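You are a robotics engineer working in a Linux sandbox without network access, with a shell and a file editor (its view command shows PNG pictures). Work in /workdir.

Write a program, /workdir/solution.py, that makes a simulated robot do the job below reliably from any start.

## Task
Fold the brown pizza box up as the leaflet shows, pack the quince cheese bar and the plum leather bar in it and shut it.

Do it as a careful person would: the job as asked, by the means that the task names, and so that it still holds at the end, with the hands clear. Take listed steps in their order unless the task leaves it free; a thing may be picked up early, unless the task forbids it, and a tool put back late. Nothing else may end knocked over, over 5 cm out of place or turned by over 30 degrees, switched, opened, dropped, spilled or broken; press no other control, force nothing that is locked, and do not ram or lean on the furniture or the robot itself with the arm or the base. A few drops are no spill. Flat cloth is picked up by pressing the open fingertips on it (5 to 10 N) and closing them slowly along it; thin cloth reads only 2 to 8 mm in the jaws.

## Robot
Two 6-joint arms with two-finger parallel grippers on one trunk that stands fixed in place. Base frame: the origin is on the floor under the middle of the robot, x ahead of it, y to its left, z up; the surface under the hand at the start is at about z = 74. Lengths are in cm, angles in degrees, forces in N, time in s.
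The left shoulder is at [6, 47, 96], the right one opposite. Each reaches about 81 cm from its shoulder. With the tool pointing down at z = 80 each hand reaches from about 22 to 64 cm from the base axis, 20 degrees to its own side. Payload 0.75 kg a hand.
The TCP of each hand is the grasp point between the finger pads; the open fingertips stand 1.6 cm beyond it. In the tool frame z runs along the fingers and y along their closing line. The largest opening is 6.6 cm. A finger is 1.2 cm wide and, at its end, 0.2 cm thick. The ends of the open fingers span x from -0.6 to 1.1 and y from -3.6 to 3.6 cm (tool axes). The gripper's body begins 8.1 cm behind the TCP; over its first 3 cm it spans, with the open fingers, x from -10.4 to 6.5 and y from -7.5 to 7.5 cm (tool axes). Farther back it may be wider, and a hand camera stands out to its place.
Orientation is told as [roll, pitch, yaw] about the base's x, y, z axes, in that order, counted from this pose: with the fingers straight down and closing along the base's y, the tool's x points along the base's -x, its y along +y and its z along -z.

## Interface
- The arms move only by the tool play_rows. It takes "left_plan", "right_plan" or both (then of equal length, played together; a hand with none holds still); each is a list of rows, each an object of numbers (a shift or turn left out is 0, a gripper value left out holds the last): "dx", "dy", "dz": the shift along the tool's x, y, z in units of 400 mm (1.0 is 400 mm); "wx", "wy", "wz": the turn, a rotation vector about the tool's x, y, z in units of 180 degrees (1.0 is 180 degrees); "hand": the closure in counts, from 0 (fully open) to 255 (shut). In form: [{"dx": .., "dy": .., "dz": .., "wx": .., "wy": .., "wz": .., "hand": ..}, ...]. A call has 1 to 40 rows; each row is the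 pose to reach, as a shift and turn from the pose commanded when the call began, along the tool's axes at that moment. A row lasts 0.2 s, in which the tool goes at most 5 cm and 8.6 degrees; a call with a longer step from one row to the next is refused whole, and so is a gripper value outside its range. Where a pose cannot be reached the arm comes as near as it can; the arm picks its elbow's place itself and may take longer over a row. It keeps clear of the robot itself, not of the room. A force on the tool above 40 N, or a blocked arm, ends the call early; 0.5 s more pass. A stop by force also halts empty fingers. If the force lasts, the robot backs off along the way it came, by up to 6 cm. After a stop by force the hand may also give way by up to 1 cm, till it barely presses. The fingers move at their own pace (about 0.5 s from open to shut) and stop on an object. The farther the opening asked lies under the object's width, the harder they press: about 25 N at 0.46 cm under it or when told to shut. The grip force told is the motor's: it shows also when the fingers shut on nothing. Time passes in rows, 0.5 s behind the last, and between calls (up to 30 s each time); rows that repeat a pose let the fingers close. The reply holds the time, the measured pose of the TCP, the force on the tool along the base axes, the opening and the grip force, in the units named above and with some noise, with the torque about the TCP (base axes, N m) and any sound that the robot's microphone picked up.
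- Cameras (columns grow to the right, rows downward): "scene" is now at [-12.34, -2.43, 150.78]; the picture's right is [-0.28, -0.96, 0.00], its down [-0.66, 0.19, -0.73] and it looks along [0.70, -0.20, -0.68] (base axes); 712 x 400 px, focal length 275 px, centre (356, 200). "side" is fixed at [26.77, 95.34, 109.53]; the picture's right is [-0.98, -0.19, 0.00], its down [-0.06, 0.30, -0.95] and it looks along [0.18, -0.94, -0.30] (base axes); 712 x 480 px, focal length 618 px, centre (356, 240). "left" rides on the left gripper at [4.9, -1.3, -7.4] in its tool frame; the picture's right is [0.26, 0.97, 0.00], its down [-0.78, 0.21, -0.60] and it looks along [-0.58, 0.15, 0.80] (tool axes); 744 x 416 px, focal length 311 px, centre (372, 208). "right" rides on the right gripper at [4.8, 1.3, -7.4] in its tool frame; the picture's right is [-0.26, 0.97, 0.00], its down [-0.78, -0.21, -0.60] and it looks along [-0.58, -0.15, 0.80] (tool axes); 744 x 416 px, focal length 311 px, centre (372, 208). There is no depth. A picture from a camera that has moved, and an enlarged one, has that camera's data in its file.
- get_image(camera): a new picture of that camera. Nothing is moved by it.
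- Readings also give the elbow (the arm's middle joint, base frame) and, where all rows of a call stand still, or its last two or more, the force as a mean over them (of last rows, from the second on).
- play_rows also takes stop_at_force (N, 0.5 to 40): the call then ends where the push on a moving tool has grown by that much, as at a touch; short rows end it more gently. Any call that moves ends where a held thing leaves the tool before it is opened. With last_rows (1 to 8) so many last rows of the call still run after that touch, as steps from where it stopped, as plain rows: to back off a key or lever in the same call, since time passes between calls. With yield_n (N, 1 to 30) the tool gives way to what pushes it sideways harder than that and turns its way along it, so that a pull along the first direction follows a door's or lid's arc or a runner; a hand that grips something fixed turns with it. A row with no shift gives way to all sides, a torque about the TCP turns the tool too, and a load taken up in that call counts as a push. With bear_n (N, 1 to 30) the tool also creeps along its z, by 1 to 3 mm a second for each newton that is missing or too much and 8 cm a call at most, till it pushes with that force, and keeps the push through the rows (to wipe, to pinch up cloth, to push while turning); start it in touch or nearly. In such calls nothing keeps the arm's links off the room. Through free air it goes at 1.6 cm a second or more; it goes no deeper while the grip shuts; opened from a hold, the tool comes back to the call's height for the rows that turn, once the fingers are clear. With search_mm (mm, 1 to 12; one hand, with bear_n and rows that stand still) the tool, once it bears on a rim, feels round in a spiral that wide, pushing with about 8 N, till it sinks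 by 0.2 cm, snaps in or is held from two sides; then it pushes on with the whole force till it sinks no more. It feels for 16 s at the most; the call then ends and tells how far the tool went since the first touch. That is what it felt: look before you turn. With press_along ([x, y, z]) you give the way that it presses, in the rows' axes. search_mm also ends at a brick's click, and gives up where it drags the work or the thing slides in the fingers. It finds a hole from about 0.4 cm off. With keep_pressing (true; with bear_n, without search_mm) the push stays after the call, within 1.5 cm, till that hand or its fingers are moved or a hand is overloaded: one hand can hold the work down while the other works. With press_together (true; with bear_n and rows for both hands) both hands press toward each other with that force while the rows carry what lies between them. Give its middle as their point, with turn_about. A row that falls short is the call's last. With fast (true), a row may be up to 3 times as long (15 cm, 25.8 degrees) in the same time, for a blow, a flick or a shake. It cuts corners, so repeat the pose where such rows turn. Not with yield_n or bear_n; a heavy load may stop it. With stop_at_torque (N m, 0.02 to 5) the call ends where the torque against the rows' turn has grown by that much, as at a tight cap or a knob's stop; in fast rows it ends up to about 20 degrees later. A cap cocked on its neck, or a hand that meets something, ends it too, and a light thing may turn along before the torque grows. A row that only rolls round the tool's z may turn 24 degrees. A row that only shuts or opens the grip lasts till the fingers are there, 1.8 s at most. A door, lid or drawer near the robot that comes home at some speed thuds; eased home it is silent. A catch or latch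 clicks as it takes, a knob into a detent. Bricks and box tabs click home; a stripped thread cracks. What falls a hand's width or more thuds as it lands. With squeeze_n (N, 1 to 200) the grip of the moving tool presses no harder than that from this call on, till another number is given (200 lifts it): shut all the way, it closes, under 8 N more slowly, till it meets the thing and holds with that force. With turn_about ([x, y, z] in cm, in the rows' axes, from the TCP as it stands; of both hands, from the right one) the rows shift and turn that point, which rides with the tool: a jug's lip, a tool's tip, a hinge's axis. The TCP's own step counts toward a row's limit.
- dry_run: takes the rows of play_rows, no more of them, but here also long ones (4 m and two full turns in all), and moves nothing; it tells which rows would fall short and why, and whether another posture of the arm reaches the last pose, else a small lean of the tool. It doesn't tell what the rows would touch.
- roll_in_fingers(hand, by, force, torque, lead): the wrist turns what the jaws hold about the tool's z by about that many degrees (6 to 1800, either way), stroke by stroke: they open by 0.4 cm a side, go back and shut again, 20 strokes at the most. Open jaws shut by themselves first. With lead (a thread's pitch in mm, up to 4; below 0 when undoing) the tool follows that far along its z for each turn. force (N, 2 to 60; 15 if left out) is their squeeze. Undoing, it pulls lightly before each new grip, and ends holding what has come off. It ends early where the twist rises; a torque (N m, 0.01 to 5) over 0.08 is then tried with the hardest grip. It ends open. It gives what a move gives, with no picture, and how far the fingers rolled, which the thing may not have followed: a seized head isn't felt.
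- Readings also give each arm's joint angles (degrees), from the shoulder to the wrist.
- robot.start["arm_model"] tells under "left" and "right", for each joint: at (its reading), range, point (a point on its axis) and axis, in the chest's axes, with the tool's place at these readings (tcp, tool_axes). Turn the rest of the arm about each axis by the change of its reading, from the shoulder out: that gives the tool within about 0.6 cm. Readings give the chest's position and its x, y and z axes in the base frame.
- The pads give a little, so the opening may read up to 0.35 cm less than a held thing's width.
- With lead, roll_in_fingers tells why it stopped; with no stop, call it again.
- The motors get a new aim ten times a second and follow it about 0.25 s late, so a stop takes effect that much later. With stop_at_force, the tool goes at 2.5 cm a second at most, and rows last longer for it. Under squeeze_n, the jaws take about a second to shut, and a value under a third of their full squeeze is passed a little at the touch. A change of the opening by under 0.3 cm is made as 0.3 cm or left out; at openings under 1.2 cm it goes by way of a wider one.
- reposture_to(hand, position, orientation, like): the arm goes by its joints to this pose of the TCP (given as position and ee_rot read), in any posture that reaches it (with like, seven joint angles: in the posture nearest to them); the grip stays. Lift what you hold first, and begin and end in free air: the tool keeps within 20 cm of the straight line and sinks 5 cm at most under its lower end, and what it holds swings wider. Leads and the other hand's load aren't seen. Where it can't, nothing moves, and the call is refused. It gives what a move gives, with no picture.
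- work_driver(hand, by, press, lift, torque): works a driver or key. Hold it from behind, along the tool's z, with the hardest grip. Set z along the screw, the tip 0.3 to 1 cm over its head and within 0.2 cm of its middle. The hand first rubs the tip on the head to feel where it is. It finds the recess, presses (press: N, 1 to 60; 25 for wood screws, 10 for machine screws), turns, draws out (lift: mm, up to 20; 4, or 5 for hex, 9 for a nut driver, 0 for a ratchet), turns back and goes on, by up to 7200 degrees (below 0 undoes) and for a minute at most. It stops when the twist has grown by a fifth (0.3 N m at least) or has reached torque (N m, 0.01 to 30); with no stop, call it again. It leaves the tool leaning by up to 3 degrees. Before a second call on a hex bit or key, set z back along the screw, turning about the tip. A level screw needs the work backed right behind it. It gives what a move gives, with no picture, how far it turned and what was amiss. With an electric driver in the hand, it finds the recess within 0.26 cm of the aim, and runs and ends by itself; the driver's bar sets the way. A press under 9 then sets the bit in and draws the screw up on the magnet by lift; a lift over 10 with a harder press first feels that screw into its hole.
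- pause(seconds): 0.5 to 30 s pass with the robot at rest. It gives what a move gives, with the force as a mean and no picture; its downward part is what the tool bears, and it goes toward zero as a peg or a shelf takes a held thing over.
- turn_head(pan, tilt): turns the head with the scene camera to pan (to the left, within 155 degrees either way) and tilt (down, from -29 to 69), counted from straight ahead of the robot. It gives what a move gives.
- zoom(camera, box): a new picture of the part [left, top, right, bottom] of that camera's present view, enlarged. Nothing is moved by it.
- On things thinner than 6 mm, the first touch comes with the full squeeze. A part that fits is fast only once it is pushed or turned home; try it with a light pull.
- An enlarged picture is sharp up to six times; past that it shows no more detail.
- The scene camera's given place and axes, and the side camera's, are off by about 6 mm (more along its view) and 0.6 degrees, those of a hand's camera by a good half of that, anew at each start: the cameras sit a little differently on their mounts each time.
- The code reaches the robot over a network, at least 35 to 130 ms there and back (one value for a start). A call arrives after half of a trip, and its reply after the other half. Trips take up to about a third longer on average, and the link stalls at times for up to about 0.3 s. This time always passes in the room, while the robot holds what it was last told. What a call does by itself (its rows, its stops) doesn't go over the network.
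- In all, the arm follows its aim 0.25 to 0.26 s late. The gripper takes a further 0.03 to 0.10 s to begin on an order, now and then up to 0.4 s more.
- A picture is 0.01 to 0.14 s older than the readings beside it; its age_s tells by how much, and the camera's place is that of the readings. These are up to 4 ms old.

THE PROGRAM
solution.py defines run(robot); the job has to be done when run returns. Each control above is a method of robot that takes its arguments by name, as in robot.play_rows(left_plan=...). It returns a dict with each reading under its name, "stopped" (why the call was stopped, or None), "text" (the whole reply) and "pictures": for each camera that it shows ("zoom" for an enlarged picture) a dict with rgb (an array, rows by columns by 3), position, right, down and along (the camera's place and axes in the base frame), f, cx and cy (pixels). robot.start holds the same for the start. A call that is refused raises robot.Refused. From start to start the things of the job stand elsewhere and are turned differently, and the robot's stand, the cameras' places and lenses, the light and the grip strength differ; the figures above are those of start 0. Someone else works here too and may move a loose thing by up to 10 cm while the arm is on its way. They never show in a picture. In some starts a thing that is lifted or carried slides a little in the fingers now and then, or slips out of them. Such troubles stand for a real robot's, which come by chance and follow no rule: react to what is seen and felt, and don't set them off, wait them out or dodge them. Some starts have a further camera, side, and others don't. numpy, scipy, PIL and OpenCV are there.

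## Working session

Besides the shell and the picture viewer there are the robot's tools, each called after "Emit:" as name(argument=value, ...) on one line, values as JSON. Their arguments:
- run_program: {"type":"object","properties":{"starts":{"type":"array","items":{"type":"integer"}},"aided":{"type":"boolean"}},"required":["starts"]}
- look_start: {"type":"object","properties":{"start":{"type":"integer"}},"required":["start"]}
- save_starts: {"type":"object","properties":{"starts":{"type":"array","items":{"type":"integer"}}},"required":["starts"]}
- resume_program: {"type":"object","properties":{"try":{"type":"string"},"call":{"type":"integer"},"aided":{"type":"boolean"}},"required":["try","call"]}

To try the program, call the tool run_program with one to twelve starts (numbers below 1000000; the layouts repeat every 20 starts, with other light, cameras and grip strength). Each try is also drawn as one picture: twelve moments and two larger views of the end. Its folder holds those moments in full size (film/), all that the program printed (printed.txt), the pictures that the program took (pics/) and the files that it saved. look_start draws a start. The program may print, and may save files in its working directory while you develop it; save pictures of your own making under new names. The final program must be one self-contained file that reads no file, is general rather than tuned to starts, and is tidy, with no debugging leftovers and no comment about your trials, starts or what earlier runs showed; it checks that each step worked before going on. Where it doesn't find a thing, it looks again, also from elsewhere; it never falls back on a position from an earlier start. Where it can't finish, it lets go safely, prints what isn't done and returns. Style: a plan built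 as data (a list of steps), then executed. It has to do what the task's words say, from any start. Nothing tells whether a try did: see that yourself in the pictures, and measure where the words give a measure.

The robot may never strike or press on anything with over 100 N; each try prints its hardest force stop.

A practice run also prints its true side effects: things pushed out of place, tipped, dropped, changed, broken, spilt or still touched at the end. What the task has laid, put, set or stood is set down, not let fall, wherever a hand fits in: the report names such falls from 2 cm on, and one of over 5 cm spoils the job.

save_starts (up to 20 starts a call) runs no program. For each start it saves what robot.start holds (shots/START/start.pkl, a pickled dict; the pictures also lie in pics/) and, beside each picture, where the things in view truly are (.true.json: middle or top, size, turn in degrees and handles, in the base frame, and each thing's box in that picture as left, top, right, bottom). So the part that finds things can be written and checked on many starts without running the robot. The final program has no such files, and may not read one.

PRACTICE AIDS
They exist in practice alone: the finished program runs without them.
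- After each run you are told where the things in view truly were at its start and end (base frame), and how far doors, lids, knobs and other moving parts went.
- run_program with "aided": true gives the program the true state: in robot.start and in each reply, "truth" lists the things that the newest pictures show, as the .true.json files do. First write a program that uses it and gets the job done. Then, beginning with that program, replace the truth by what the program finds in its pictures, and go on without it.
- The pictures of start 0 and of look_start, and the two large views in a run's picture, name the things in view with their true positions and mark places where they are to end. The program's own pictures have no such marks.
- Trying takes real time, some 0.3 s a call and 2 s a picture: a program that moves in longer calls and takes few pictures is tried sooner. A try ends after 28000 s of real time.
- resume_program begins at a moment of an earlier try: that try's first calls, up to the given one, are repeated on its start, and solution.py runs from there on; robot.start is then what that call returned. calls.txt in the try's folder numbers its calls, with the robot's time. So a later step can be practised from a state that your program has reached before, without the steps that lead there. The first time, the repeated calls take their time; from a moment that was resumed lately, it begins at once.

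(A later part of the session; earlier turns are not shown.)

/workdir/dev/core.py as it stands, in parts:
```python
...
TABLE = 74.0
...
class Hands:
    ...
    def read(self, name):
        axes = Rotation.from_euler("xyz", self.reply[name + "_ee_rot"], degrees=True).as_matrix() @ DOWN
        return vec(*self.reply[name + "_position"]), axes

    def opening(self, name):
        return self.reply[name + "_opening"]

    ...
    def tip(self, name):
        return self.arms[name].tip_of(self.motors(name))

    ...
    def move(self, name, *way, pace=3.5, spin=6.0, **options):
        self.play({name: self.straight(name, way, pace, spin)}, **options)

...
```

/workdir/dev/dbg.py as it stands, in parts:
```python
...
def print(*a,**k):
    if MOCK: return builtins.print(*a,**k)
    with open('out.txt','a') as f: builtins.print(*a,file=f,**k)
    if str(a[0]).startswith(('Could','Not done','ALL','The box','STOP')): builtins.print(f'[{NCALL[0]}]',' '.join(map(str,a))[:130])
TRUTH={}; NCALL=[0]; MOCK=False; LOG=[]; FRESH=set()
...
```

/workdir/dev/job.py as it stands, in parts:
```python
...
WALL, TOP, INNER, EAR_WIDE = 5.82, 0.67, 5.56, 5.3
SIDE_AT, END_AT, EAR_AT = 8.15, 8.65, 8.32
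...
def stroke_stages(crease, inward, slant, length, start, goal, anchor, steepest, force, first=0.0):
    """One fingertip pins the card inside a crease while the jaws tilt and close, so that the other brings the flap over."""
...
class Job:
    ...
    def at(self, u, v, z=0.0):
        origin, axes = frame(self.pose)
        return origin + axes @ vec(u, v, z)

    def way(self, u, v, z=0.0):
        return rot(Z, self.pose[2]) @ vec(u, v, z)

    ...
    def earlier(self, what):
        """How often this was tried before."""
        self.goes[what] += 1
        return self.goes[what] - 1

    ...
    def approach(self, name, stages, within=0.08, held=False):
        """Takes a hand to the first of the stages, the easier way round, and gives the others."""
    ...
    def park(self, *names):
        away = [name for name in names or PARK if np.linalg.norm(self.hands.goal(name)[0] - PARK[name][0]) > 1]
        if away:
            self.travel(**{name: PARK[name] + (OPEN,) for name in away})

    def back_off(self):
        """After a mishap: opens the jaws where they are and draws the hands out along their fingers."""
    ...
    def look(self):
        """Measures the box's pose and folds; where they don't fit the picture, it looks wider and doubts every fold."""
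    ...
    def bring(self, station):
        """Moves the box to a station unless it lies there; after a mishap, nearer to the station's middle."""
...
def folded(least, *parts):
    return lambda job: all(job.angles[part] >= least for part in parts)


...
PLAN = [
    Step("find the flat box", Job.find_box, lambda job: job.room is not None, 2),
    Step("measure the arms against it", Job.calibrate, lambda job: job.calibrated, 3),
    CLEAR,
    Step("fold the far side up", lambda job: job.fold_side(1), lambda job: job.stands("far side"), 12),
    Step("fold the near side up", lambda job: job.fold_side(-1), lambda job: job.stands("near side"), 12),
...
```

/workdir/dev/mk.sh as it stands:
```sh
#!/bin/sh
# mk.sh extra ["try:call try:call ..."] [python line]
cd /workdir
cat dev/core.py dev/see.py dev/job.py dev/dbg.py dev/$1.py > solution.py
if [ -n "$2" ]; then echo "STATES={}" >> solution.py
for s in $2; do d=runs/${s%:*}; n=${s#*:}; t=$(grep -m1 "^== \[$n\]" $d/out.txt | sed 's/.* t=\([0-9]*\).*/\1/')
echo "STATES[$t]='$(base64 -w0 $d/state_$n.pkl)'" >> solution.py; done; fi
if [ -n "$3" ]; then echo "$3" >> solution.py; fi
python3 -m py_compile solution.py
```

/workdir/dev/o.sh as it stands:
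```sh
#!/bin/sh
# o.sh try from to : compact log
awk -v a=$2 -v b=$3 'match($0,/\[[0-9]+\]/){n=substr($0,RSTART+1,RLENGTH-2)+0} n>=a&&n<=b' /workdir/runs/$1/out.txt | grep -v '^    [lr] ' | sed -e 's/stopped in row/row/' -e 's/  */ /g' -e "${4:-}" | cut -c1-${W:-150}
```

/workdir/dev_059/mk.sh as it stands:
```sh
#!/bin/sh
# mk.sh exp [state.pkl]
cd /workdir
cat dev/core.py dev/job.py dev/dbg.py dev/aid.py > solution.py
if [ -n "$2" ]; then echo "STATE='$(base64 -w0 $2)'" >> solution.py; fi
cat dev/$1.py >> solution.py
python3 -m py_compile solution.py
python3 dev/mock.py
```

```bash
cd /workdir; for d in runs/085_* runs/081_*; do echo -n "${d#runs/}: "; awk '/^==/{on=($0 ~ /lift the end/)} on&&/bite|fold r|look/{printf "%s ; ", $0}' $d/out.txt | sed -e 's/[FN][BF]E=-*[0-9]*//g' -e 's/FaS=[0-9]*//g' -e 's/NS=[0-9]*//g' -e 's/@[^;]*//g' -e 's/look [^ ]* err//g' -e 's/mis [0-9.]*//g' -e 's/\[[0-9]*\]//g' -e 's/  */ /g' | cut -c1-230; echo; done | grep .
```

```text
085_start41:  bite r:e 0.0,-0.2,-0.0 F -0,-2,16 o5.91 | ; fold r:e 0.1,-0.1,0.1 F -6,-13,22 o5.7 | IW=40 WT=7 ; 0.0,0.1,0.1 IW=15 ; 
085_start43:  bite r:e 0.1,-0.0,0.1 F -7,-8,16 o5.92 | ; fold r:e 0.2,0.1,0.1 F -6,-13,22 o5.71 | IW=40 WT=7 ; 0.1,0.0,0.2 IW=15 (88) ; 
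085_start44:  bite r:e -0.0,-0.2,0.0 F 2,0,17 o5.5 | ; fold r:e -0.1,-0.2,-0.1 F -7,-13,18 o5.06 | ; 0.0,0.1,0.0 IW=1 ; bite r:e -0.1,-0.3,0.0 F -7,-7,12 o5.42 | ; fold r:e 0.0,-0.3,-0.2 F -6,-14,16 o5.12 | ; 0.0,0.1,-0.1 IW=1 ; bite r:e 0.1,-
085_start46:  bite r:e -0.0,0.0,0.0 F -3,-4,11 o5.8 | ; fold r:e -0.0,0.1,0.1 F -4,-11,18 o5.61 | IW=37 WT=9 ; 0.0,0.0,-0.1 IW=14 ; 
085_start47:  bite r:e -0.0,-0.1,-0.0 F -1,-1,14 o5.75 | ; fold r:e 0.0,-0.0,0.1 F -8,-14,22 o5.58 | IW=38 WT=8 ; -0.0,0.0,0.0 IW=15 ; 
085_start48:  bite r:e -0.0,-0.2,0.0 F -5,-7,11 o5.81 | ; fold r:e 0.0,-0.2,0.1 F -8,-15,19 o5.63 | IW=36 WT=9 ; -0.1,0.1,0.0 IW=14 ; 
085_start49:  bite r:e 0.1,-0.2,0.1 F -2,-2,10 o5.43 | ; fold r:e 0.1,-0.3,0.0 F -7,-16,16 o5.26 | ; 0.0,0.1,0.1 IW=-0 ; bite r:e 0.2,-0.1,0.1 F -3,-5,17 o5.53 | ; fold r:e 0.2,-0.1,0.1 F -8,-15,20 o5.38 | IW=40 WT=5 ; 0.0,0.0,0.0 IW=15 ; 
085_start51:  bite r:e -0.1,-0.2,-0.0 F -4,-3,13 o6.03 | ; fold r:e -0.1,-0.2,0.1 F -3,-6,19 o5.74 | IW=38 WT=9 ; -0.0,0.1,-0.1 IW=15 (86) ; 
085_start52:  bite r:e -0.1,-0.0,0.0 F -7,-6,12 o5.76 | ; fold r:e -0.0,0.0,0.0 F -6,-15,20 o5.57 | IW=38 WT=8 ; 0.1,0.1,0.1 IW=14 ; 
085_start55:  bite r:e -0.1,-0.1,0.0 F -1,-1,12 o5.72 | ; fold r:e -0.0,-0.0,0.0 F -8,-12,24 o5.54 | IW=40 WT=6 ; 0.0,0.1,0.0 IW=15 ; 
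085_start56:  bite r:e -0.1,-0.1,0.0 F -4,-4,15 o5.62 | ; fold r:e -0.0,-0.0,-0.1 F -6,-11,19 o5.24 | IW=12 ; 0.0,-0.0,-0.0 IW=12 ; 
085_start57:  bite r:e -0.1,-0.2,0.0 F -3,-6,13 o5.68 | ; fold r:e 0.0,-0.2,0.1 F -6,-13,21 o5.52 | IW=38 WT=6 ; 0.0,0.0,0.1 IW=15 ; 
081_start20:  bite r:e 0.0,-0.1,0.1 F -6,-6,14 o5.82 | ; fold r:e 0.1,-0.1,0.1 F -8,-15,22 o5.64 | IW=38 WT=9 ; 0.0,0.1,0.0 IW=15 ; 
081_start22:  bite r:e -0.2,-0.2,-0.0 F -7,-7,13 o5.7 | ; fold r:e -0.1,-0.2,0.1 F -7,-15,21 o5.54 | IW=39 WT=6 ; -0.0,0.1,-0.0 IW=15 ; 
081_start24: 
081_start25:  bite r:e 0.0,-0.1,0.1 F 0,1,12 o5.64 | ; fold r:e 0.1,-0.1,0.3 F -5,-13,19 o5.49 | IW=38 WT=7 ; 0.0,0.0,-0.1 IW=14 ; 
081_start27:  bite r:e 0.0,-0.2,-0.0 F -1,-2,15 o5.6 | ; fold r:e 0.1,-0.0,-0.0 F 2,-0,16 o5.25 | IW=10 ; -0.0,-0.0,0.2 IW=9 ; bite r:e 0.0,-0.3,0.0 F -6,-7,16 o5.57 | IW=10 ; fold r:e 0.1,-0.2,0.1 F -8,-17,20 o5.37 | IW=51 WT=6 ; 0.0,0.0,0.2 
081_start30:  bite r:e -0.2,-0.2,-0.0 F -7,-6,13 o5.71 | ; fold r:e -0.1,-0.1,-0.0 F -3,-8,18 o5.42 | IW=12 ; 0.0,0.1,0.0 IW=12 ; 
081_start32:  bite r:e -0.0,-0.2,0.0 F -3,-3,10 o5.67 | ; fold r:e -0.0,-0.1,0.0 F -6,-13,19 o5.6 | IW=10 ; 0.0,0.0,0.0 IW=11 ; 
081_start33:  bite r:e -0.1,-0.1,0.1 F -3,-3,14 o5.78 | ; fold r:e -0.1,-0.1,0.1 F -8,-16,22 o5.6 | IW=38 WT=8 ; -0.0,0.0,-0.1 IW=15 ; 
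081_start34:  bite r:e -0.2,-0.2,-0.0 F -5,-6,15 o5.68 | ; fold r:e -0.2,-0.2,-0.1 F -7,-15,22 o5.54 | IW=38 WT=7 ; 0.0,0.0,0.0 IW=14 (87) ; 
081_start36:  bite r:e -0.0,-0.1,0.1 F -5,-5,14 o5.68 | ; fold r:e -0.0,-0.2,0.1 F -9,-16,22 o5.52 | IW=38 WT=7 ; -0.0,0.0,-0.0 IW=14 ; 
081_start37:  bite r:e -0.0,-0.1,-0.0 F -6,-7,13 o5.83 | ; fold r:e 0.1,-0.1,0.1 F -6,-14,22 o5.65 | IW=37 WT=9 ; -0.0,0.1,0.2 IW=15 ; 
081_start38:  bite r:e -0.1,-0.2,0.0 F -2,-2,12 o5.83 | ; fold r:e -0.1,-0.3,0.1 F -7,-16,19 o5.54 | IW=37 WT=8 ; 0.0,0.1,0.0 IW=13 ; 
```

```bash
cd /workdir; cat > dev/x1.py <<'E'
def lift_inner_wall(self):
    h=self.hands
    for force,squeeze,anchor in ((8,10,.25),(14,10,.25),(8,5,.25),(14,6,.4)):
        for first in (-3.3,-2.3,-1.5,-0.7):
            try:
                self.bring("walls")
                st=stroke_stages(self.at(0, -END_AT - WALL - TOP), self.way(0, 1), 0, INNER, 0, 60, anchor, 45, force, first)
                press, bite, fold, leave = self.approach("right", st)
                h.move("right", *press, pace=0.3)
                t0=h.tip("right"); 
                h.move("right", *bite, squeeze_n=squeeze)
                o1=h.opening("right"); t1=h.tip("right"); g1=h.reply["right_finger_force"]
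                n=len(np.arange(first,0,.5))+5
                h.move("right", *fold[:n], fold[n-1], fold[n-1], spin=3)
                tl=lambda t: np.degrees(np.arcsin(t[1][:,2]@self.way(0,1)))
                print(f'F{force} s{squeeze} a{anchor} first {first}: tilt {tl(t0):.1f} {tl(t1):.1f} z {t0[0][2]-TABLE:.2f} {t1[0][2]-TABLE:.2f} o {o1} g {g1} -> o {h.opening("right")} g {h.reply["right_finger_force"]} tilt {tl(h.tip("right")):.1f} IW {TRUTH["inner wall"]["now"]:.1f} WT {TRUTH["wall top"]["now"]:.1f}')
                h.move("right", *fold[:n][::-1], spin=3)
                h.move("right", *[press[-1]]*3, press[0], (press[0][0]+Z*3,)+press[0][1:3])
            except Failed as e:
                print('fail',e); self.back_off()
            self.park(); self.look()
    raise SystemExit
PLAN[6]=PLAN[6]._replace(act=lift_inner_wall)
E
cat dev/plain.py >> dev/x1.py; grep -n "^CARD\|CARD =\|CARD," dev/core.py dev/see.py | head -3; grep -h "== .*lift the end" runs/085_start{44,49,56}/out.txt | cut -c1-60; sh dev/mk.sh x1 "085_start44:470"
```

```text
dev/core.py:14:CARD = 0.3
dev/core.py:485:        room = np.r_[(normals[:-2, :2] * corners).sum(1), CARD, 0] - normals @ axes.T @ (view["position"] - origin)
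== [470] lift the end of the inner wall t=818 | FBE=92 FFE=-
== [484] lift the end of the inner wall t=849 | FBE=92 FFE=-
== [498] lift the end of the inner wall t=880 | FBE=92 FFE=-
== [512] lift the end of the inner wall t=912 | FBE=92 FFE=-
== [341] lift the end of the inner wall t=611 | FBE=91 FFE=-
== [355] lift the end of the inner wall t=642 | FBE=91 FFE=-
== [347] lift the end of the inner wall t=632 | FBE=92 FFE=-
```

Emit:
resume_program(try="085_start44", call=470, aided=true)

```text
start 44: the program ran to its end; ended at 1258 s after 228 calls; force stops 0; side effects: none; picture: runs/086_start44/film.png
truly, at the start (base frame, cm): brown pizza box middle [43.6, 7.5, 74.1], turned -14.0 degrees; quince cheese bar middle [50.6, -26.1, 74.8], turned 36.0 degrees; brown pizza box inside top [43.6, 7.6, 74.3], turned -14.0 degrees; plum leather bar middle [61.8, -9.4, 74.8], turned 165.0 degrees; brown pizza box inner wall middle [39.2, -10.0, 74.1], turned to -0.0 degrees (shut 90.0, open 0.0); brown pizza box left side middle [32.8, 10.1, 74.1], turned to -0.0 degrees (shut 90.0, open 0.0); brown pizza box wall top middle [40.0, -6.9, 74.1], turned to -0.0 degrees (shut 90.0, open 0.0); brown pizza box left back ear middle [35.5, 21.1, 74.1], turned to 0.0 degrees (shut 90.0, open 0.0); brown pizza box front wall middle [40.8, -3.8, 74.1], turned to -0.0 degrees (shut 90.0, open 0.0); brown pizza box left front ear middle [30.1, -0.8, 74.1], turned to -0.0 degrees (shut 90.0, open 0.0); brown pizza box back wall middle [46.3, 18.7, 74.1], turned to -0.0 degrees (shut 90.0, open 0.0); brown pizza box right front ear middle [51.6, -6.1, 74.1], turned to -0.0 degrees (shut 90.0, open 0.0); brown pizza box left lid wing middle [39.4, 32.2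, 74.1], turned to 0.0 degrees (shut 90.0, open 0.0); brown pizza box right side middle [54.3, 4.8, 74.1], turned to -0.0 degrees (shut 90.0, open 0.0); brown pizza box lid middle [49.0, 29.4, 74.1], turned to 0.0 degrees (shut 90.0, open 0.0); brown pizza box right back ear middle [57.0, 15.7, 74.1], turned to 0.0 degrees (shut 90.0, open 0.0)
truly, at the end (base frame, cm): brown pizza box middle [35.7, -2.2, 74.2], turned 2.0 degrees; quince cheese bar middle [50.5, -33.2, 74.8], turned 88.0 degrees; brown pizza box inside top [35.7, -2.0, 74.3], turned 2.0 degrees; plum leather bar middle [61.8, -9.4, 74.8], turned 165.0 degrees; brown pizza box lid flap middle [34.7, 31.0, 74.2], turned to 0.0 degrees (shut 90.0, open 0.0); brown pizza box lid middle [35.0, 20.4, 74.1], turned to -0.0 degrees (shut 90.0, open 0.0); brown pizza box inner wall middle [36.2, -20.2, 74.2], turned to -0.1 degrees (shut 90.0, open 0.0); brown pizza box left lid wing middle [25.1, 20.5, 74.2], turned to 0.1 degrees (shut 90.0, open 0.0); brown pizza box wall top middle [36.1, -17.0, 74.2], turned to 0.1 degrees (shut 90.0, open 0.0); brown pizza box right lid wing middle [45.0, 21.1, 74.2], turned to 0.1 degrees (shut 90.0, open 0.0); brown pizza box left front ear middle [26.8, -13.6, 77.0], turned to -16.2 degrees (shut 90.0, open 0.0); brown pizza box front wall middle [36.0, -13.8, 74.1], turned to -0.0 degrees (shut 90.0, open 0.0); brown pizza box right front ear middle [45.2, -13.0, 77.0], turned to -18.4 degrees (shut 90.0, open 0.0); brown pizza box back wall middle [35.3, 9.4, 74.1], turned to -0.0 degrees (shut 90.0, open 0.0); brown pizza box left back ear middle [30.0, 5.8, 77.3], turned to 92.3 degrees (shut 90.0, open 0.0); brown pizza box right back ear middle [40.7, 6.2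, 77.1], turned to 91.6 degrees (shut 90.0, open 0.0)
truly, parts that move: brown pizza box inner wall turns from 90 (shut) to 0 (open) degrees: -0 at the start, -0.1 to 7.6 on the way, -0.1 at the end; brown pizza box left side turns from 90 (shut) to 0 (open) degrees: -0 at the start, -0 to 150.6 on the way, 84.6 at the end; brown pizza box wall top turns from 90 (shut) to 0 (open) degrees: -0 at the start, -0.3 to 1.3 on the way, 0.1 at the end; brown pizza box left back ear turns from 90 (shut) to 0 (open) degrees: 0 at the start, -32.2 to 172 on the way, 92.3 at the end; brown pizza box front wall turns from 90 (shut) to 0 (open) degrees: -0 at the start, -1.5 to 0.2 on the way, -0 at the end; brown pizza box left front ear turns from 90 (shut) to 0 (open) degrees: -0 at the start, -31.9 to 1.1 on the way, -16.2 at the end; brown pizza box back wall turns from 90 (shut) to 0 (open) degrees: -0 at the start, -0.4 to 0.4 on the way, -0 at the end; brown pizza box right front ear turns from 90 (shut) to 0 (open) degrees: -0 at the start, -40.3 to -0 on the way, -18.4 at the end
```

```bash
cd /workdir; grep -E "^F[0-9]|fail|TEXT" runs/086_start44/out.txt | cut -c1-140; grep look runs/086_start44/out.txt | awk '{print $3}' | tr '\n' ' '
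```

```text
F8 s10 a0.25 first -3.3: tilt 2.8 2.7 z 0.17 0.18 o 5.46 g 4.1 -> o 5.44 g 3.6 tilt -5.1 IW 7.6 WT 0.2
F8 s10 a0.25 first -2.3: tilt 2.2 1.7 z 0.14 0.20 o 5.75 g 10.7 -> o 5.63 g 8.3 tilt -4.8 IW 6.7 WT 0.4
F8 s10 a0.25 first -1.5: tilt 1.2 0.9 z 0.23 0.27 o 5.57 g 6.6 -> o 5.29 g 0.2 tilt -4.9 IW 0.1 WT -0.1
F8 s10 a0.25 first -0.7: tilt 0.3 0.1 z 0.26 0.29 o 5.3 g 1.8 -> o 5.22 g 0.1 tilt -4.8 IW 0.2 WT -0.1
F14 s10 a0.25 first -3.3: tilt 2.7 2.4 z 0.14 0.16 o 5.56 g 5.8 -> o 5.53 g 5.4 tilt -4.9 IW 7.5 WT 0.1
F14 s10 a0.25 first -2.3: tilt 1.7 1.6 z 0.18 0.20 o 5.75 g 11.5 -> o 5.73 g 10.1 tilt -5.0 IW 6.9 WT 0.3
F14 s10 a0.25 first -1.5: tilt 1.3 1.0 z 0.22 0.21 o 5.83 g 8.8 -> o 5.8 g 10.6 tilt -4.9 IW 6.4 WT 0.5
F14 s10 a0.25 first -0.7: tilt 0.2 0.2 z 0.26 0.27 o 5.79 g 8.4 -> o 5.39 g 0.0 tilt -4.9 IW 0.4 WT -0.0
F8 s5 a0.25 first -3.3: tilt 3.2 2.9 z 0.18 0.17 o 5.5 g 1.0 -> o 5.45 g 6.2 tilt -4.8 IW 7.6 WT 0.1
F8 s5 a0.25 first -2.3: tilt 2.0 1.9 z 0.19 0.20 o 5.75 g 5.9 -> o 5.73 g 5.3 tilt -4.9 IW 5.8 WT 1.3
F8 s5 a0.25 first -1.5: tilt 1.1 1.1 z 0.24 0.24 o 5.64 g 2.8 -> o 5.61 g 5.3 tilt -5.1 IW 6.4 WT 0.3
F8 s5 a0.25 first -0.7: tilt 0.2 0.3 z 0.28 0.28 o 5.6 g 3.1 -> o 5.23 g 0.7 tilt -4.8 IW 0.2 WT -0.1
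F14 s6 a0.4 first -3.3: tilt 2.6 2.6 z 0.13 0.13 o 5.83 g 4.3 -> o 5.81 g 3.7 tilt -4.7 IW 6.7 WT 1.3
F14 s6 a0.4 first -2.3: tilt 1.4 1.6 z 0.20 0.22 o 5.75 g 6.4 -> o 5.72 g 5.9 tilt -5.2 IW 6.8 WT 0.4
F14 s6 a0.4 first -1.5: tilt 1.1 1.0 z 0.22 0.24 o 5.78 g 6.1 -> o 5.76 g 5.8 tilt -4.9 IW 6.3 WT 0.5
F14 s6 a0.4 first -0.7: tilt 0.5 0.3 z 0.28 0.26 o 5.99 g 6.1 -> o 5.44 g 0.6 tilt -4.6 IW 1.2 WT 0.1
35.7,0.7,1.5 35.6,0.7,1.6 35.6,0.0,1.6 35.6,-0.7,1.5 35.6,-0.7,1.5 35.5,-0.6,1.6 35.5,-0.6,1.7 35.3,-1.5,1.8 35.3,-1.4,1.9 35.3,-1.3,1.9 35.3,-1.3,2.0 35.2,-1.3,1.9 35.2,-1.2,1.9 35.2,-1.2,1.9 35.1,-1.2,1.8 34.9,-2.1,2.0 
```

```bash
cd /workdir; python3 - <<'E'
import sys
sys.path.insert(0,'/workdir/dev'); from ed import E
e=E('job')
e.rep('(-2.3, -3.3, -1.5)[self.earlier("inner wall") % 3]','(-2.6, -3.4, -1.8)[self.earlier("inner wall") % 3]')
e.rep('INNER, 0, goal, 0.25, 45, 8, first), 10)','INNER, 0, goal, 0.3, 45, 13, first), 9)')
e.rep('folded(8, "inner wall"), 4)','folded(8, "inner wall"), 7)')
E
sh dev/mk.sh plain "085_start44:470" "STOP=('fold the back',)"
for s in 41 51; do echo "--- $s"; grep -n -B7 -A6 "Could not" runs/085_start$s/out.txt | sed -e 's/|.*//' | cut -c1-130; done
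```

```text
--- 41
165-  bar q 55.8,-26.0,-90.0 0.84 true 55.9,-26.1,-88.2
166-  bar p 55.8,-12.4,-90.0 0.85 true 55.9,-12.4,-90.2
167-== [561] pack the quince cheese bar t=1130 
168-  bar q 55.8,-26.6,-87.0 0.81 true 55.9,-26.1,-88.2
169-  [567] carry r:e 0.0,-0.3,-0.3 F 10,4,5 o4.59 
170-  [568] TEXT stopped in row 4 (right hand): the held thing left
171-  [570] carry r:e -0.1,-0.1,-0.0 F 7,4,-5 o0.0 
172:Could not pack the quince cheese bar at this go: the quince cheese bar is not between the fingers
173-  [574] look 35.5,-12.2,4.5 err -0.0,0.2,-0.1 mis 0.000 WT=76(82) IW=108(97) FFE=93(90) NFE=93(90)
174-  bar q 55.8,-26.0,-90.0 0.84 true 56.0,-26.1,-90.2
175-  bar p 55.8,-12.4,-90.0 0.85 true 55.9,-12.4,-90.2
176-== [575] pack the quince cheese bar t=1154 
177-  [580] taken r:e 0.1,0.0,-0.1 F 1,0,5 o0.82 
178-  [584] look 35.6,-11.9,5.7 err 0.0,0.2,0.0 mis 0.000 WT=76(82) IW=108(97) FFE=93(90) NFE=93(90)
--- 51
38-  bar q 41.0,-15.6,-3.0 0.72 true 40.9,-15.4,-1.6
39-  bar p 56.2,-13.6,-90.0 0.83 true 56.3,-13.5,-88.6
40-== [69] move the bars out of the way t=89 
41-  bar q 41.4,-15.6,-3.0 0.80 true 40.9,-15.4,-1.6
42-  [74] carry r:e -0.1,-0.1,-0.1 F 2,1,4 o4.58 
43-  [75] TEXT stopped in row 3 (right hand): the held thing left
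44-  [77] carry r:e 0.1,-0.1,-0.0 F 5,3,-5 o0.0 
45:Could not move the bars out of the way at this go: the quince cheese bar is not between the fingers
46-  [81] look 36.9,17.2,18.0 err -0.0,0.0,-0.0 mis 0.000 
47-  bar q 41.0,-15.6,-3.0 0.71 true 41.0,-15.6,-2.6
48-  bar p 56.2,-13.6,-90.0 0.83 true 56.3,-13.5,-88.6
49-== [82] move the bars out of the way t=108 
50-  bar q 41.4,-15.8,-3.0 0.80 true 41.0,-15.6,-2.6
51-  [88] carry r:e -0.1,-0.1,-0.2 F 1,2,5 o4.58 
--
188-  [625] over l:e -0.0,-0.3,0.1 F -6,5,8 o0.0 
189-  [630] look 35.1,-12.6,3.9 err -0.0,0.1,-0.1 mis 0.000 WT=77(83) IW=109(96) LF=74 FFE=92(90) NLW=94(98)
190-  bar q 50.2,-33.2,-3.0 0.72 true 49.8,-33.1,-0.6
191-  bar p 56.2,-13.6,-90.0 0.83 true 56.3,-13.5,-88.6
192-== [631] pack the quince cheese bar t=1226 
193-  bar q 50.4,-33.2,3.0 0.73 true 49.8,-33.1,-0.6
194-  [637] carry r:e 0.0,0.2,-0.1 F 2,0,4 o0.0 
195:Could not pack the quince cheese bar at this go: the quince cheese bar is not between the fingers
196-  [641] look 35.1,-12.6,3.9 err -0.0,0.1,-0.1 mis 0.000 WT=77(83) IW=109(96) FFE=92(90) NS=92(89) NLW=94(98)
197-  bar q 49.4,-27.6,3.0 0.71 true 49.4,-27.8,1.4
198-  bar p 56.2,-13.6,-90.0 0.82 true 56.3,-13.5,-88.6
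199-== [642] pack the quince cheese bar t=1246 
200-  [648] taken r:e 0.1,-0.1,0.2 F 0,1,6 o0.84 
201-  [652] look 35.5,-12.1,5.7 err -0.0,0.1,-0.0 mis 0.000 WT=77(83) IW=109(96) FFE=92(90)
```

Emit:
resume_program(try="085_start44", call=470, aided=true)

```text
start 44: the program ran to its end; ended at 1001 s after 86 calls; force stops 0; side effects: none; picture: runs/087_start44/film.png
truly, at the start (base frame, cm): brown pizza box middle [43.6, 7.5, 74.1], turned -14.0 degrees; quince cheese bar middle [50.6, -26.1, 74.8], turned 36.0 degrees; brown pizza box inside top [43.6, 7.6, 74.3], turned -14.0 degrees; plum leather bar middle [61.8, -9.4, 74.8], turned 165.0 degrees; brown pizza box inner wall middle [39.2, -10.0, 74.1], turned to -0.0 degrees (shut 90.0, open 0.0); brown pizza box left side middle [32.8, 10.1, 74.1], turned to -0.0 degrees (shut 90.0, open 0.0); brown pizza box wall top middle [40.0, -6.9, 74.1], turned to -0.0 degrees (shut 90.0, open 0.0); brown pizza box left back ear middle [35.5, 21.1, 74.1], turned to 0.0 degrees (shut 90.0, open 0.0); brown pizza box front wall middle [40.8, -3.8, 74.1], turned to -0.0 degrees (shut 90.0, open 0.0); brown pizza box left front ear middle [30.1, -0.8, 74.1], turned to -0.0 degrees (shut 90.0, open 0.0); brown pizza box back wall middle [46.3, 18.7, 74.1], turned to -0.0 degrees (shut 90.0, open 0.0); brown pizza box right front ear middle [51.6, -6.1, 74.1], turned to -0.0 degrees (shut 90.0, open 0.0); brown pizza box left lid wing middle [39.4, 32.2, 74.1], turned to 0.0 degrees (shut 90.0, open 0.0); brown pizza box right side middle [54.3, 4.8, 74.1], turned to -0.0 degrees (shut 90.0, open 0.0); brown pizza box lid middle [49.0, 29.4, 74.1], turned to 0.0 degrees (shut 90.0, open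 0.0); brown pizza box right back ear middle [57.0, 15.7, 74.1], turned to 0.0 degrees (shut 90.0, open 0.0)
truly, at the end (base frame, cm): brown pizza box middle [36.7, 1.1, 74.2], turned 0.0 degrees; quince cheese bar middle [50.5, -33.2, 74.8], turned 88.0 degrees; brown pizza box inside top [36.7, 1.3, 74.3], turned 0.0 degrees; plum leather bar middle [61.8, -9.4, 74.8], turned 165.0 degrees; brown pizza box lid flap middle [37.0, 34.3, 74.2], turned to 0.0 degrees (shut 90.0, open 0.0); brown pizza box left lid wing middle [27.0, 24.2, 74.2], turned to 0.1 degrees (shut 90.0, open 0.0); brown pizza box lid middle [36.9, 23.8, 74.1], turned to 0.1 degrees (shut 90.0, open 0.0); brown pizza box right lid wing middle [46.9, 24.0, 74.2], turned to 0.1 degrees (shut 90.0, open 0.0); brown pizza box back wall middle [36.8, 12.7, 74.2], turned to -0.1 degrees (shut 90.0, open 0.0); brown pizza box left back ear middle [31.5, 9.4, 77.1], turned to 92.5 degrees (shut 90.0, open 0.0); brown pizza box wall top middle [36.7, -7.2, 80.0], turned to 80.1 degrees (shut 90.0, open 0.0); brown pizza box right back ear middle [42.0, 9.3, 77.1], turned to 91.8 degrees (shut 90.0, open 0.0); brown pizza box left front ear middle [31.4, -7.2, 77.1], turned to 89.6 degrees (shut 90.0, open 0.0); brown pizza box front wall middle [36.7, -7.5, 77.1], turned to 89.6 degrees (shut 90.0, open 0.0); brown pizza box inner wall middle [36.7, -6.8, 77.2], turned to 99.1 degrees (shut 90.0, open 0.0); brown pizza box left side middle [28.5, 1.2, 77.1], turned to 88.8 degrees (shut 90.0, open 0.0)
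truly, parts that move: brown pizza box inner wall turns from 90 (shut) to 0 (open) degrees: -0 at the start, -0 to 109.9 on the way, 99.1 at the end; brown pizza box left side turns from 90 (shut) to 0 (open) degrees: -0 at the start, -0 to 90.2 on the way, 88.8 at the end; brown pizza box wall top turns from 90 (shut) to 0 (open) degrees: -0 at the start, -0.2 to 97 on the way, 80.1 at the end; brown pizza box left back ear turns from 90 (shut) to 0 (open) degrees: 0 at the start, 0 to 92.9 on the way, 92.5 at the end; brown pizza box front wall turns from 90 (shut) to 0 (open) degrees: -0 at the start, -0.1 to 90.4 on the way, 89.6 at the end; brown pizza box left front ear turns from 90 (shut) to 0 (open) degrees: -0 at the start, -16.3 to 172 on the way, 89.6 at the end; brown pizza box back wall turns from 90 (shut) to 0 (open) degrees: -0 at the start, -2.4 to 0.1 on the way, -0.1 at the end; brown pizza box right front ear turns from 90 (shut) to 0 (open) degrees: -0 at the start, -18.5 to 172 on the way, 89.6 at the end
[556] STOP
```

```bash
cd /workdir; W=150 sh dev/o.sh 087_start44 0 999 's/[FN]BE=[0-9]*//g' | grep -E "bite|fold r|risen|tucked|rock|click|ridge"; for s in 46 48 57 51 56 47; do echo "--- $s"; grep -B2 -A2 -E "passed its limit|stopped \(left" runs/085_start$s/out.txt | grep -v "^Could" | sed -e 's/[FN][BF]E=-*[0-9]*//g' -e 's/the force on the tool passed its limit//' -e 's/(the readings.*//' -e 's/  */ /g' | cut -c1-140; done
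```

```text
 [477] bite r:e -0.2,-0.1,0.0 F -6,-5,17 o5.73 |  FFE=-18 FaS=89  NFE=-16 NS=85 @36.5,0.5 1 t0
 [478] fold r:e -0.2,-0.1,-0.0 F -9,-18,28 o5.56 |  FFE=-18 FaS=89 IW=40  NFE=-16 NS=85 WT=4 @36.5,0.5 1 t0
 [542] risen r:e 0.2,-0.1,0.2 F -5,-5,8 o2.75 |  FFE=92 FaS=89 FW=87 IW=39  NFE=89 NS=88 WT=78 @36.7,1.2 0 t0
 [546] tucked r:e 0.2,0.0,0.3 F -7,-10,8 o2.76 |  FFE=90 FaS=90 FW=89 IW=53  NFE=90 NS=90 WT=97 @36.6,1.0 0 t0
 [549] rock -3 r:e 0.2,0.2,0.6 F -6,-10,21 o0.95 |  FFE=90 FaS=90 FW=90 IW=110  NFE=90 NS=88 WT=69 @36.7,1.2 0 t0
 [550] rock -9 r:e 0.2,0.2,0.5 F -7,-11,18 o0.99 |  FFE=90 FaS=90 FW=90 IW=105  NFE=90 NS=88 WT=75 @36.7,1.2 0 t0
 [552] TEXT None heard: click, click
 [552] rock -3 r:e 0.2,0.2,0.4 F -6,-8,20 o0.88 |  FFE=90 FaS=90 FW=90 IW=100  NFE=90 NS=89 WT=80 @36.8,1.2 0 t0
--- 46
== [180] fold the near side up t=297 | FaS=87 NS=18 @37.8,-3.2 8 t0
 [188] bite r:e 0.1,-0.3,-0.0 F -4,-6,16 o5.87 | FaS=87 NS=18 @37.7,-3.3 8 t0
 [189] TEXT stopped in row 29 (right hand): at 40 N 
 [189] at stop r:e -0.2,-0.5,-0.2 F 11,7,0 o5.24 | FaS=87 NS=65 @37.8,-3.3 8 t0
 [195] look 38.7,-3.2,8.7 err 0.0,0.1,0.0 mis 0.000 NS=31
== [195] fold the near side up t=325 | FaS=87 NS=32 @38.5,-2.9 9 t0
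--- 48
== [222] fold the near side up t=398 | FaS=85 NS=25 @39.0,-4.1 8 t0
 [231] bite r:e -0.1,-0.4,-0.0 F -5,-5,17 o5.87 | FaS=85 NS=25 @38.8,-4.2 7 t0
 [232] TEXT stopped in row 30 (right hand): at 40 N 
 [232] at stop r:e -0.4,-0.5,-0.3 F 4,2,2 o5.02 | FaS=85 NS=75 @38.9,-4.3 7 t0
 [238] look 39.6,-3.7,8.1 err -0.0,0.1,0.1 mis 0.000 NS=38
== [238] fold the near side up t=428 | FaS=85 NS=38 @39.7,-3.8 8 t0
--- 57
== [237] fold the near side up t=431 | FaS=86 NS=49 @38.9,-4.4 7 t0
 [246] bite r:e 0.2,-0.1,-0.0 F -4,-4,18 o5.31 | FaS=86 NS=54 @38.8,-4.4 7 t0
 [248] TEXT stopped in row 4 (right hand): at 47 N 
 [248] at stop r:e -0.4,-0.4,-0.1 F 0,1,7 o1.22 | FaS=86 NS=133 @38.7,-4.4 7 t0
 [254] look 42.1,-2.9,12.0 err 0.1,0.1,0.2 mis 0.000 NS=69(72) (3)
 [255] look 42.0,-2.9,12.0 err 0.0,0.1,0.2 mis 0.000 NS=69(72) (3)
--- 51
 [264] bite r:e -0.2,-0.2,-0.1 F -5,-5,16 o6.01 | FaS=85 NS=19 @38.3,-4.4 8 t0
 [265] fold r:e -0.0,-0.2,-0.2 F -12,-4,29 o5.41 | FaS=85 NS=72 @38.4,-4.4 9 t0
 [266] TEXT stopped in row 2 (right hand): at 47 N 
 [266] at stop r:e 1.4,0.1,-4.8 F -10,-8,4 o5.9 | FaS=85 NS=35 @38.4,-4.3 9 t1
 [272] look 38.3,-4.2,7.1 err 0.0,0.1,0.0 mis 0.000 NS=19
--- 56
 [223] bite r:e -0.1,-0.2,0.1 F -4,-1,16 o5.92 | FaS=85 NS=26 @38.7,-4.0 6 t0
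 [224] fold r:e -0.1,-0.4,-0.3 F -11,-2,29 o4.98 | FaS=85 NS=80 @38.7,-4.0 6 t0
 [225] TEXT stopped in row 6 (right hand): at 44 N 
 [225] at stop r:e 0.9,-0.3,-5.6 F -10,-7,4 o5.56 | FaS=84 NS=40 @39.6,-4.0 6 t0
 [231] look 39.8,-4.0,6.7 err -0.0,0.1,0.0 mis 0.000 NS=29
--
 [239] bite r:e -0.2,-0.1,0.1 F -1,-0,17 o5.8 | FaS=84 NS=31 @39.6,-4.1 6 t0
 [240] fold r:e -0.5,-0.3,-0.3 F -15,-4,28 o4.51 | FaS=84 NS=84 @39.6,-4.1 6 t0
 [241] TEXT stopped in row 2 (right hand): at 40 N 
 [241] at stop r:e 1.1,-0.2,-5.7 F -6,-6,3 o5.05 | FaS=84 NS=77 @39.7,-4.0 6 t0
 [247] look 41.1,-3.9,6.7 err -0.0,0.1,0.0 mis 0.000 NS=41
--- 47
 [120] bite l:e 0.1,0.0,0.0 F 11,-12,4 o5.92 | FaS=26 @33.9,2.1 2 t0
 [121] TEXT stopped in row 28 (left hand): the held thing left
 [122] TEXT stopped (left hand): the held thing left the tool;
 [127] look 33.1,1.8,2.2 err -0.0,0.0,0.1 mis 0.001 FaS=44(37)
== [127] fold the far side up t=197 | FaS=37 @33.5,2.1 3 t0
```

```bash
cd /workdir; python3 - <<'E'
import glob,re
for d in sorted(glob.glob('runs/08[15]_*')):
    L=open(d+'/out.txt').read().split('\n')
    steps=[re.match(r'== \[\d+\] (.*) t=',l)[1] for l in L if l.startswith('==')]
    from collections import Counter
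    c=Counter(steps)
    sh=[l for l in L if l.startswith('==') and 'shut' in l]
    if not sh: continue
    g=lambda k,l:(re.search(r'\b'+k+r'=(-?\d+)',l) or [0,'-'])[1]
    seen={}
    for l in L:
        if l.startswith('==') and 'pack' in l: break
        if ' look ' in l:
            for k in('NLW','FLW','LF'):
                if g(k,l)!='-' and int(g(k,l))>30: seen.setdefault(k,g(k,l))
    print(d[5:],'true',*[g(k,sh[0]) for k in('NLW','FLW','LF','BW','L')],'seen',*seen.values(),'| goes',*[sum(v for k,v in c.items() if w in k) for w in('move the','far side','near side','back ears','inner','front ears','roll','back wall','near wing','far wing','flap','quince','plum','shut')], 'ridge' if any('ridge' in l for l in L) else '', sum('rock -' in l for l in L))
E
```

```text
081_start22 true 94 94 72 10 - seen 58 95 72 | goes 2 5 6 2 1 2 1 1 2 1 1 1 1 1  2
081_start25 true 93 95 71 10 - seen 88 95 71 | goes 2 9 5 2 1 2 1 1 1 1 1 1 1 1  1
081_start30 true 92 97 75 10 - seen 88 98 75 | goes 1 5 5 2 1 2 1 1 1 1 1 1 2 1  1
081_start33 true 93 94 74 11 - seen 88 94 74 | goes 2 8 5 2 1 2 1 1 1 1 1 1 1 1  2
081_start34 true 96 97 73 9 - seen 57 97 74 | goes 2 5 5 2 1 2 1 1 2 1 1 1 1 1  2
081_start38 true 98 96 74 8 - seen 72 97 74 | goes 2 5 5 2 1 2 1 1 2 1 1 1 1 1  1
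085_start41 true 93 94 72 9 - seen 57 94 73 | goes 2 5 6 2 1 2 1 1 2 1 1 2 1 1  1
085_start43 true 94 94 74 10 - seen 68 95 73 | goes 2 5 5 2 1 2 1 1 2 1 1 1 1 1  1
085_start46 true 98 94 73 10 - seen 57 94 74 | goes 1 4 5 2 1 2 1 1 2 1 1 1 2 1  1
085_start47 true 98 96 72 9 - seen 57 96 72 | goes 2 5 6 2 1 2 1 1 2 1 1 1 1 1  1
085_start48 true 98 93 68 9 - seen 57 93 69 | goes 2 5 6 2 1 2 1 1 2 1 1 1 1 1  2
085_start49 true 93 96 73 10 - seen 91 97 73 | goes 1 4 6 2 2 2 1 1 1 1 1 2 1 1  1
085_start51 true 98 95 74 10 - seen 57 95 74 | goes 3 6 6 2 1 2 1 1 2 1 1 2 1 1  2
085_start52 true 93 96 70 9 - seen 58 96 70 | goes 2 6 6 2 1 2 1 1 2 1 1 1 1 1  1
085_start55 true 91 88 70 10 - seen 91 88 69 | goes 2 6 6 2 1 2 1 1 1 1 1 1 1 1  1
085_start56 true 97 94 72 9 - seen 57 95 72 | goes 1 5 6 2 1 2 1 1 2 1 1 1 1 1  2
085_start57 true 98 94 74 10 - seen 58 94 74 | goes 2 5 5 2 1 2 1 1 2 1 1 1 1 1  1
```

```bash
cd /workdir; for s in 41 47 49 55; do echo "--- $s"; awk '/^==/{on=($0 ~ /near wing/)} on' runs/085_start$s/out.txt | grep -E "under|128|over|TEXT|look" | sed -e 's/[FN][BF]E=[0-9()]*//g' -e 's/FaS=[0-9()]*//;s/NS=[0-9()]*//;s/FW=[0-9()]*//;s/IW=[0-9()]*//;s/WT=[0-9()]*//;s/LF=[0-9]*//' -e 's/  */ /g' | cut -c1-150; done
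```

```text
--- 41
 [457] look 38.2,-14.4,-4.6 err -0.0,0.3,0.2 mis 0.000 
 [465] under l:e 0.0,0.1,-0.0 F -4,5,5 o6.6 | BW=12 @38.6,-14.4 -5 t0
 [472] at 128 l:e 0.9,0.6,-0.2 F -1,1,4 o0.53 r:e 0.3,-0.6,0.0 F 4,6,23 o4.98 | BW=9 NLW=68 @40.3,-14.9 -1 t9
 [475] over l:e -0.1,0.0,-0.1 F -1,1,-5 o0.0 | BW=9 NLW=68 @40.3,-14.9 -1 t9
 [480] look 39.9,-14.8,-0.9 err -0.0,0.2,0.0 mis 0.000 NLW=57(64)
 [489] under l:e 0.0,0.1,0.0 F -4,6,5 o6.6 | BW=9 NLW=64 @40.3,-14.9 -1 t2
 [496] at 128 l:e 0.3,0.1,-0.0 F -9,3,6 o3.03 r:e -0.1,-0.2,0.1 F 6,10,21 o4.96 | BW=9 NLW=153 @40.3,-14.9 -1 t9
 [497] over l:e -0.1,0.3,0.1 F -12,11,25 o0.0 | BW=9 NLW=172 @40.3,-14.9 -1 t9
 [502] look 39.9,-14.9,-1.2 err 0.0,0.3,0.3 mis 0.000 NLW=88(93)
--- 47
 [468] look 38.0,-14.4,-4.1 err -0.1,0.1,-0.0 mis 0.000 
 [477] under l:e -0.2,0.1,0.0 F -5,7,6 o6.56 | BW=12 @38.5,-14.1 -3 t0
 [484] at 128 l:e 0.0,0.2,-0.2 F -10,4,8 o2.65 r:e 0.2,-0.4,0.0 F 11,13,22 o4.96 | BW=9 NLW=152 @40.1,-14.5 0 t9
 [485] over l:e -0.2,0.5,-0.1 F -11,10,19 o0.0 | BW=9 NLW=172 @40.1,-14.5 0 t9
 [490] look 39.5,-15.0,-0.7 err -0.0,0.1,0.1 mis 0.000 NLW=57(93)
 [500] under l:e -0.0,0.1,0.1 F -6,6,5 o6.6 | BW=10 NLW=93 @40.1,-14.6 0 t2
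 [507] at 128 l:e 0.6,0.9,-0.4 F -10,8,7 o3.64 r:e -0.1,-0.3,0.0 F 3,6,21 o4.96 | BW=9 NLW=158 @40.0,-14.7 0 t9
 [511] over l:e -1.7,-1.3,0.0 F -2,-2,12 o0.0 | BW=9 NLW=172 @40.1,-14.9 0 t9
 [516] look 39.6,-15.3,-0.5 err 0.0,0.1,0.3 mis 0.000 NLW=92(98)
--- 49
 [471] look 38.2,-14.8,-4.5 err -0.0,0.1,0.1 mis 0.000 
 [481] under l:e -0.1,-0.0,-0.2 F -5,5,6 o6.59 | BW=12 @37.5,-14.5 -5 t0
 [488] at 128 l:e 0.2,0.1,-0.2 F -10,4,8 o3.14 r:e 0.5,-0.6,0.1 F 5,8,22 o4.98 | BW=9 NLW=157 @39.3,-15.1 -2 t9
 [489] over l:e -0.1,0.6,-0.0 F -14,14,26 o0.0 | BW=9 NLW=172 @39.3,-15.1 -2 t9
 [494] look 39.9,-15.4,-1.3 err -0.1,0.2,0.0 mis 0.000 NLW=91
--- 55
 [500] look 37.7,-14.7,-4.3 err 0.1,0.1,0.0 mis 0.000 
 [510] under l:e -0.2,0.1,0.2 F -5,7,6 o6.61 | BW=13 @37.5,-14.9 -5 t1
 [517] at 128 l:e -0.1,0.1,-0.1 F -10,6,7 o2.83 r:e 0.3,-0.6,-0.0 F 5,6,23 o4.99 | BW=10 NLW=150 @38.6,-15.4 -4 t10
 [518] over l:e -0.2,0.4,-0.1 F -11,9,17 o0.0 | BW=10 NLW=172 @38.6,-15.4 -4 t10
 [523] look 38.7,-15.5,-3.0 err 0.1,0.2,0.0 mis 0.000 NLW=91
```

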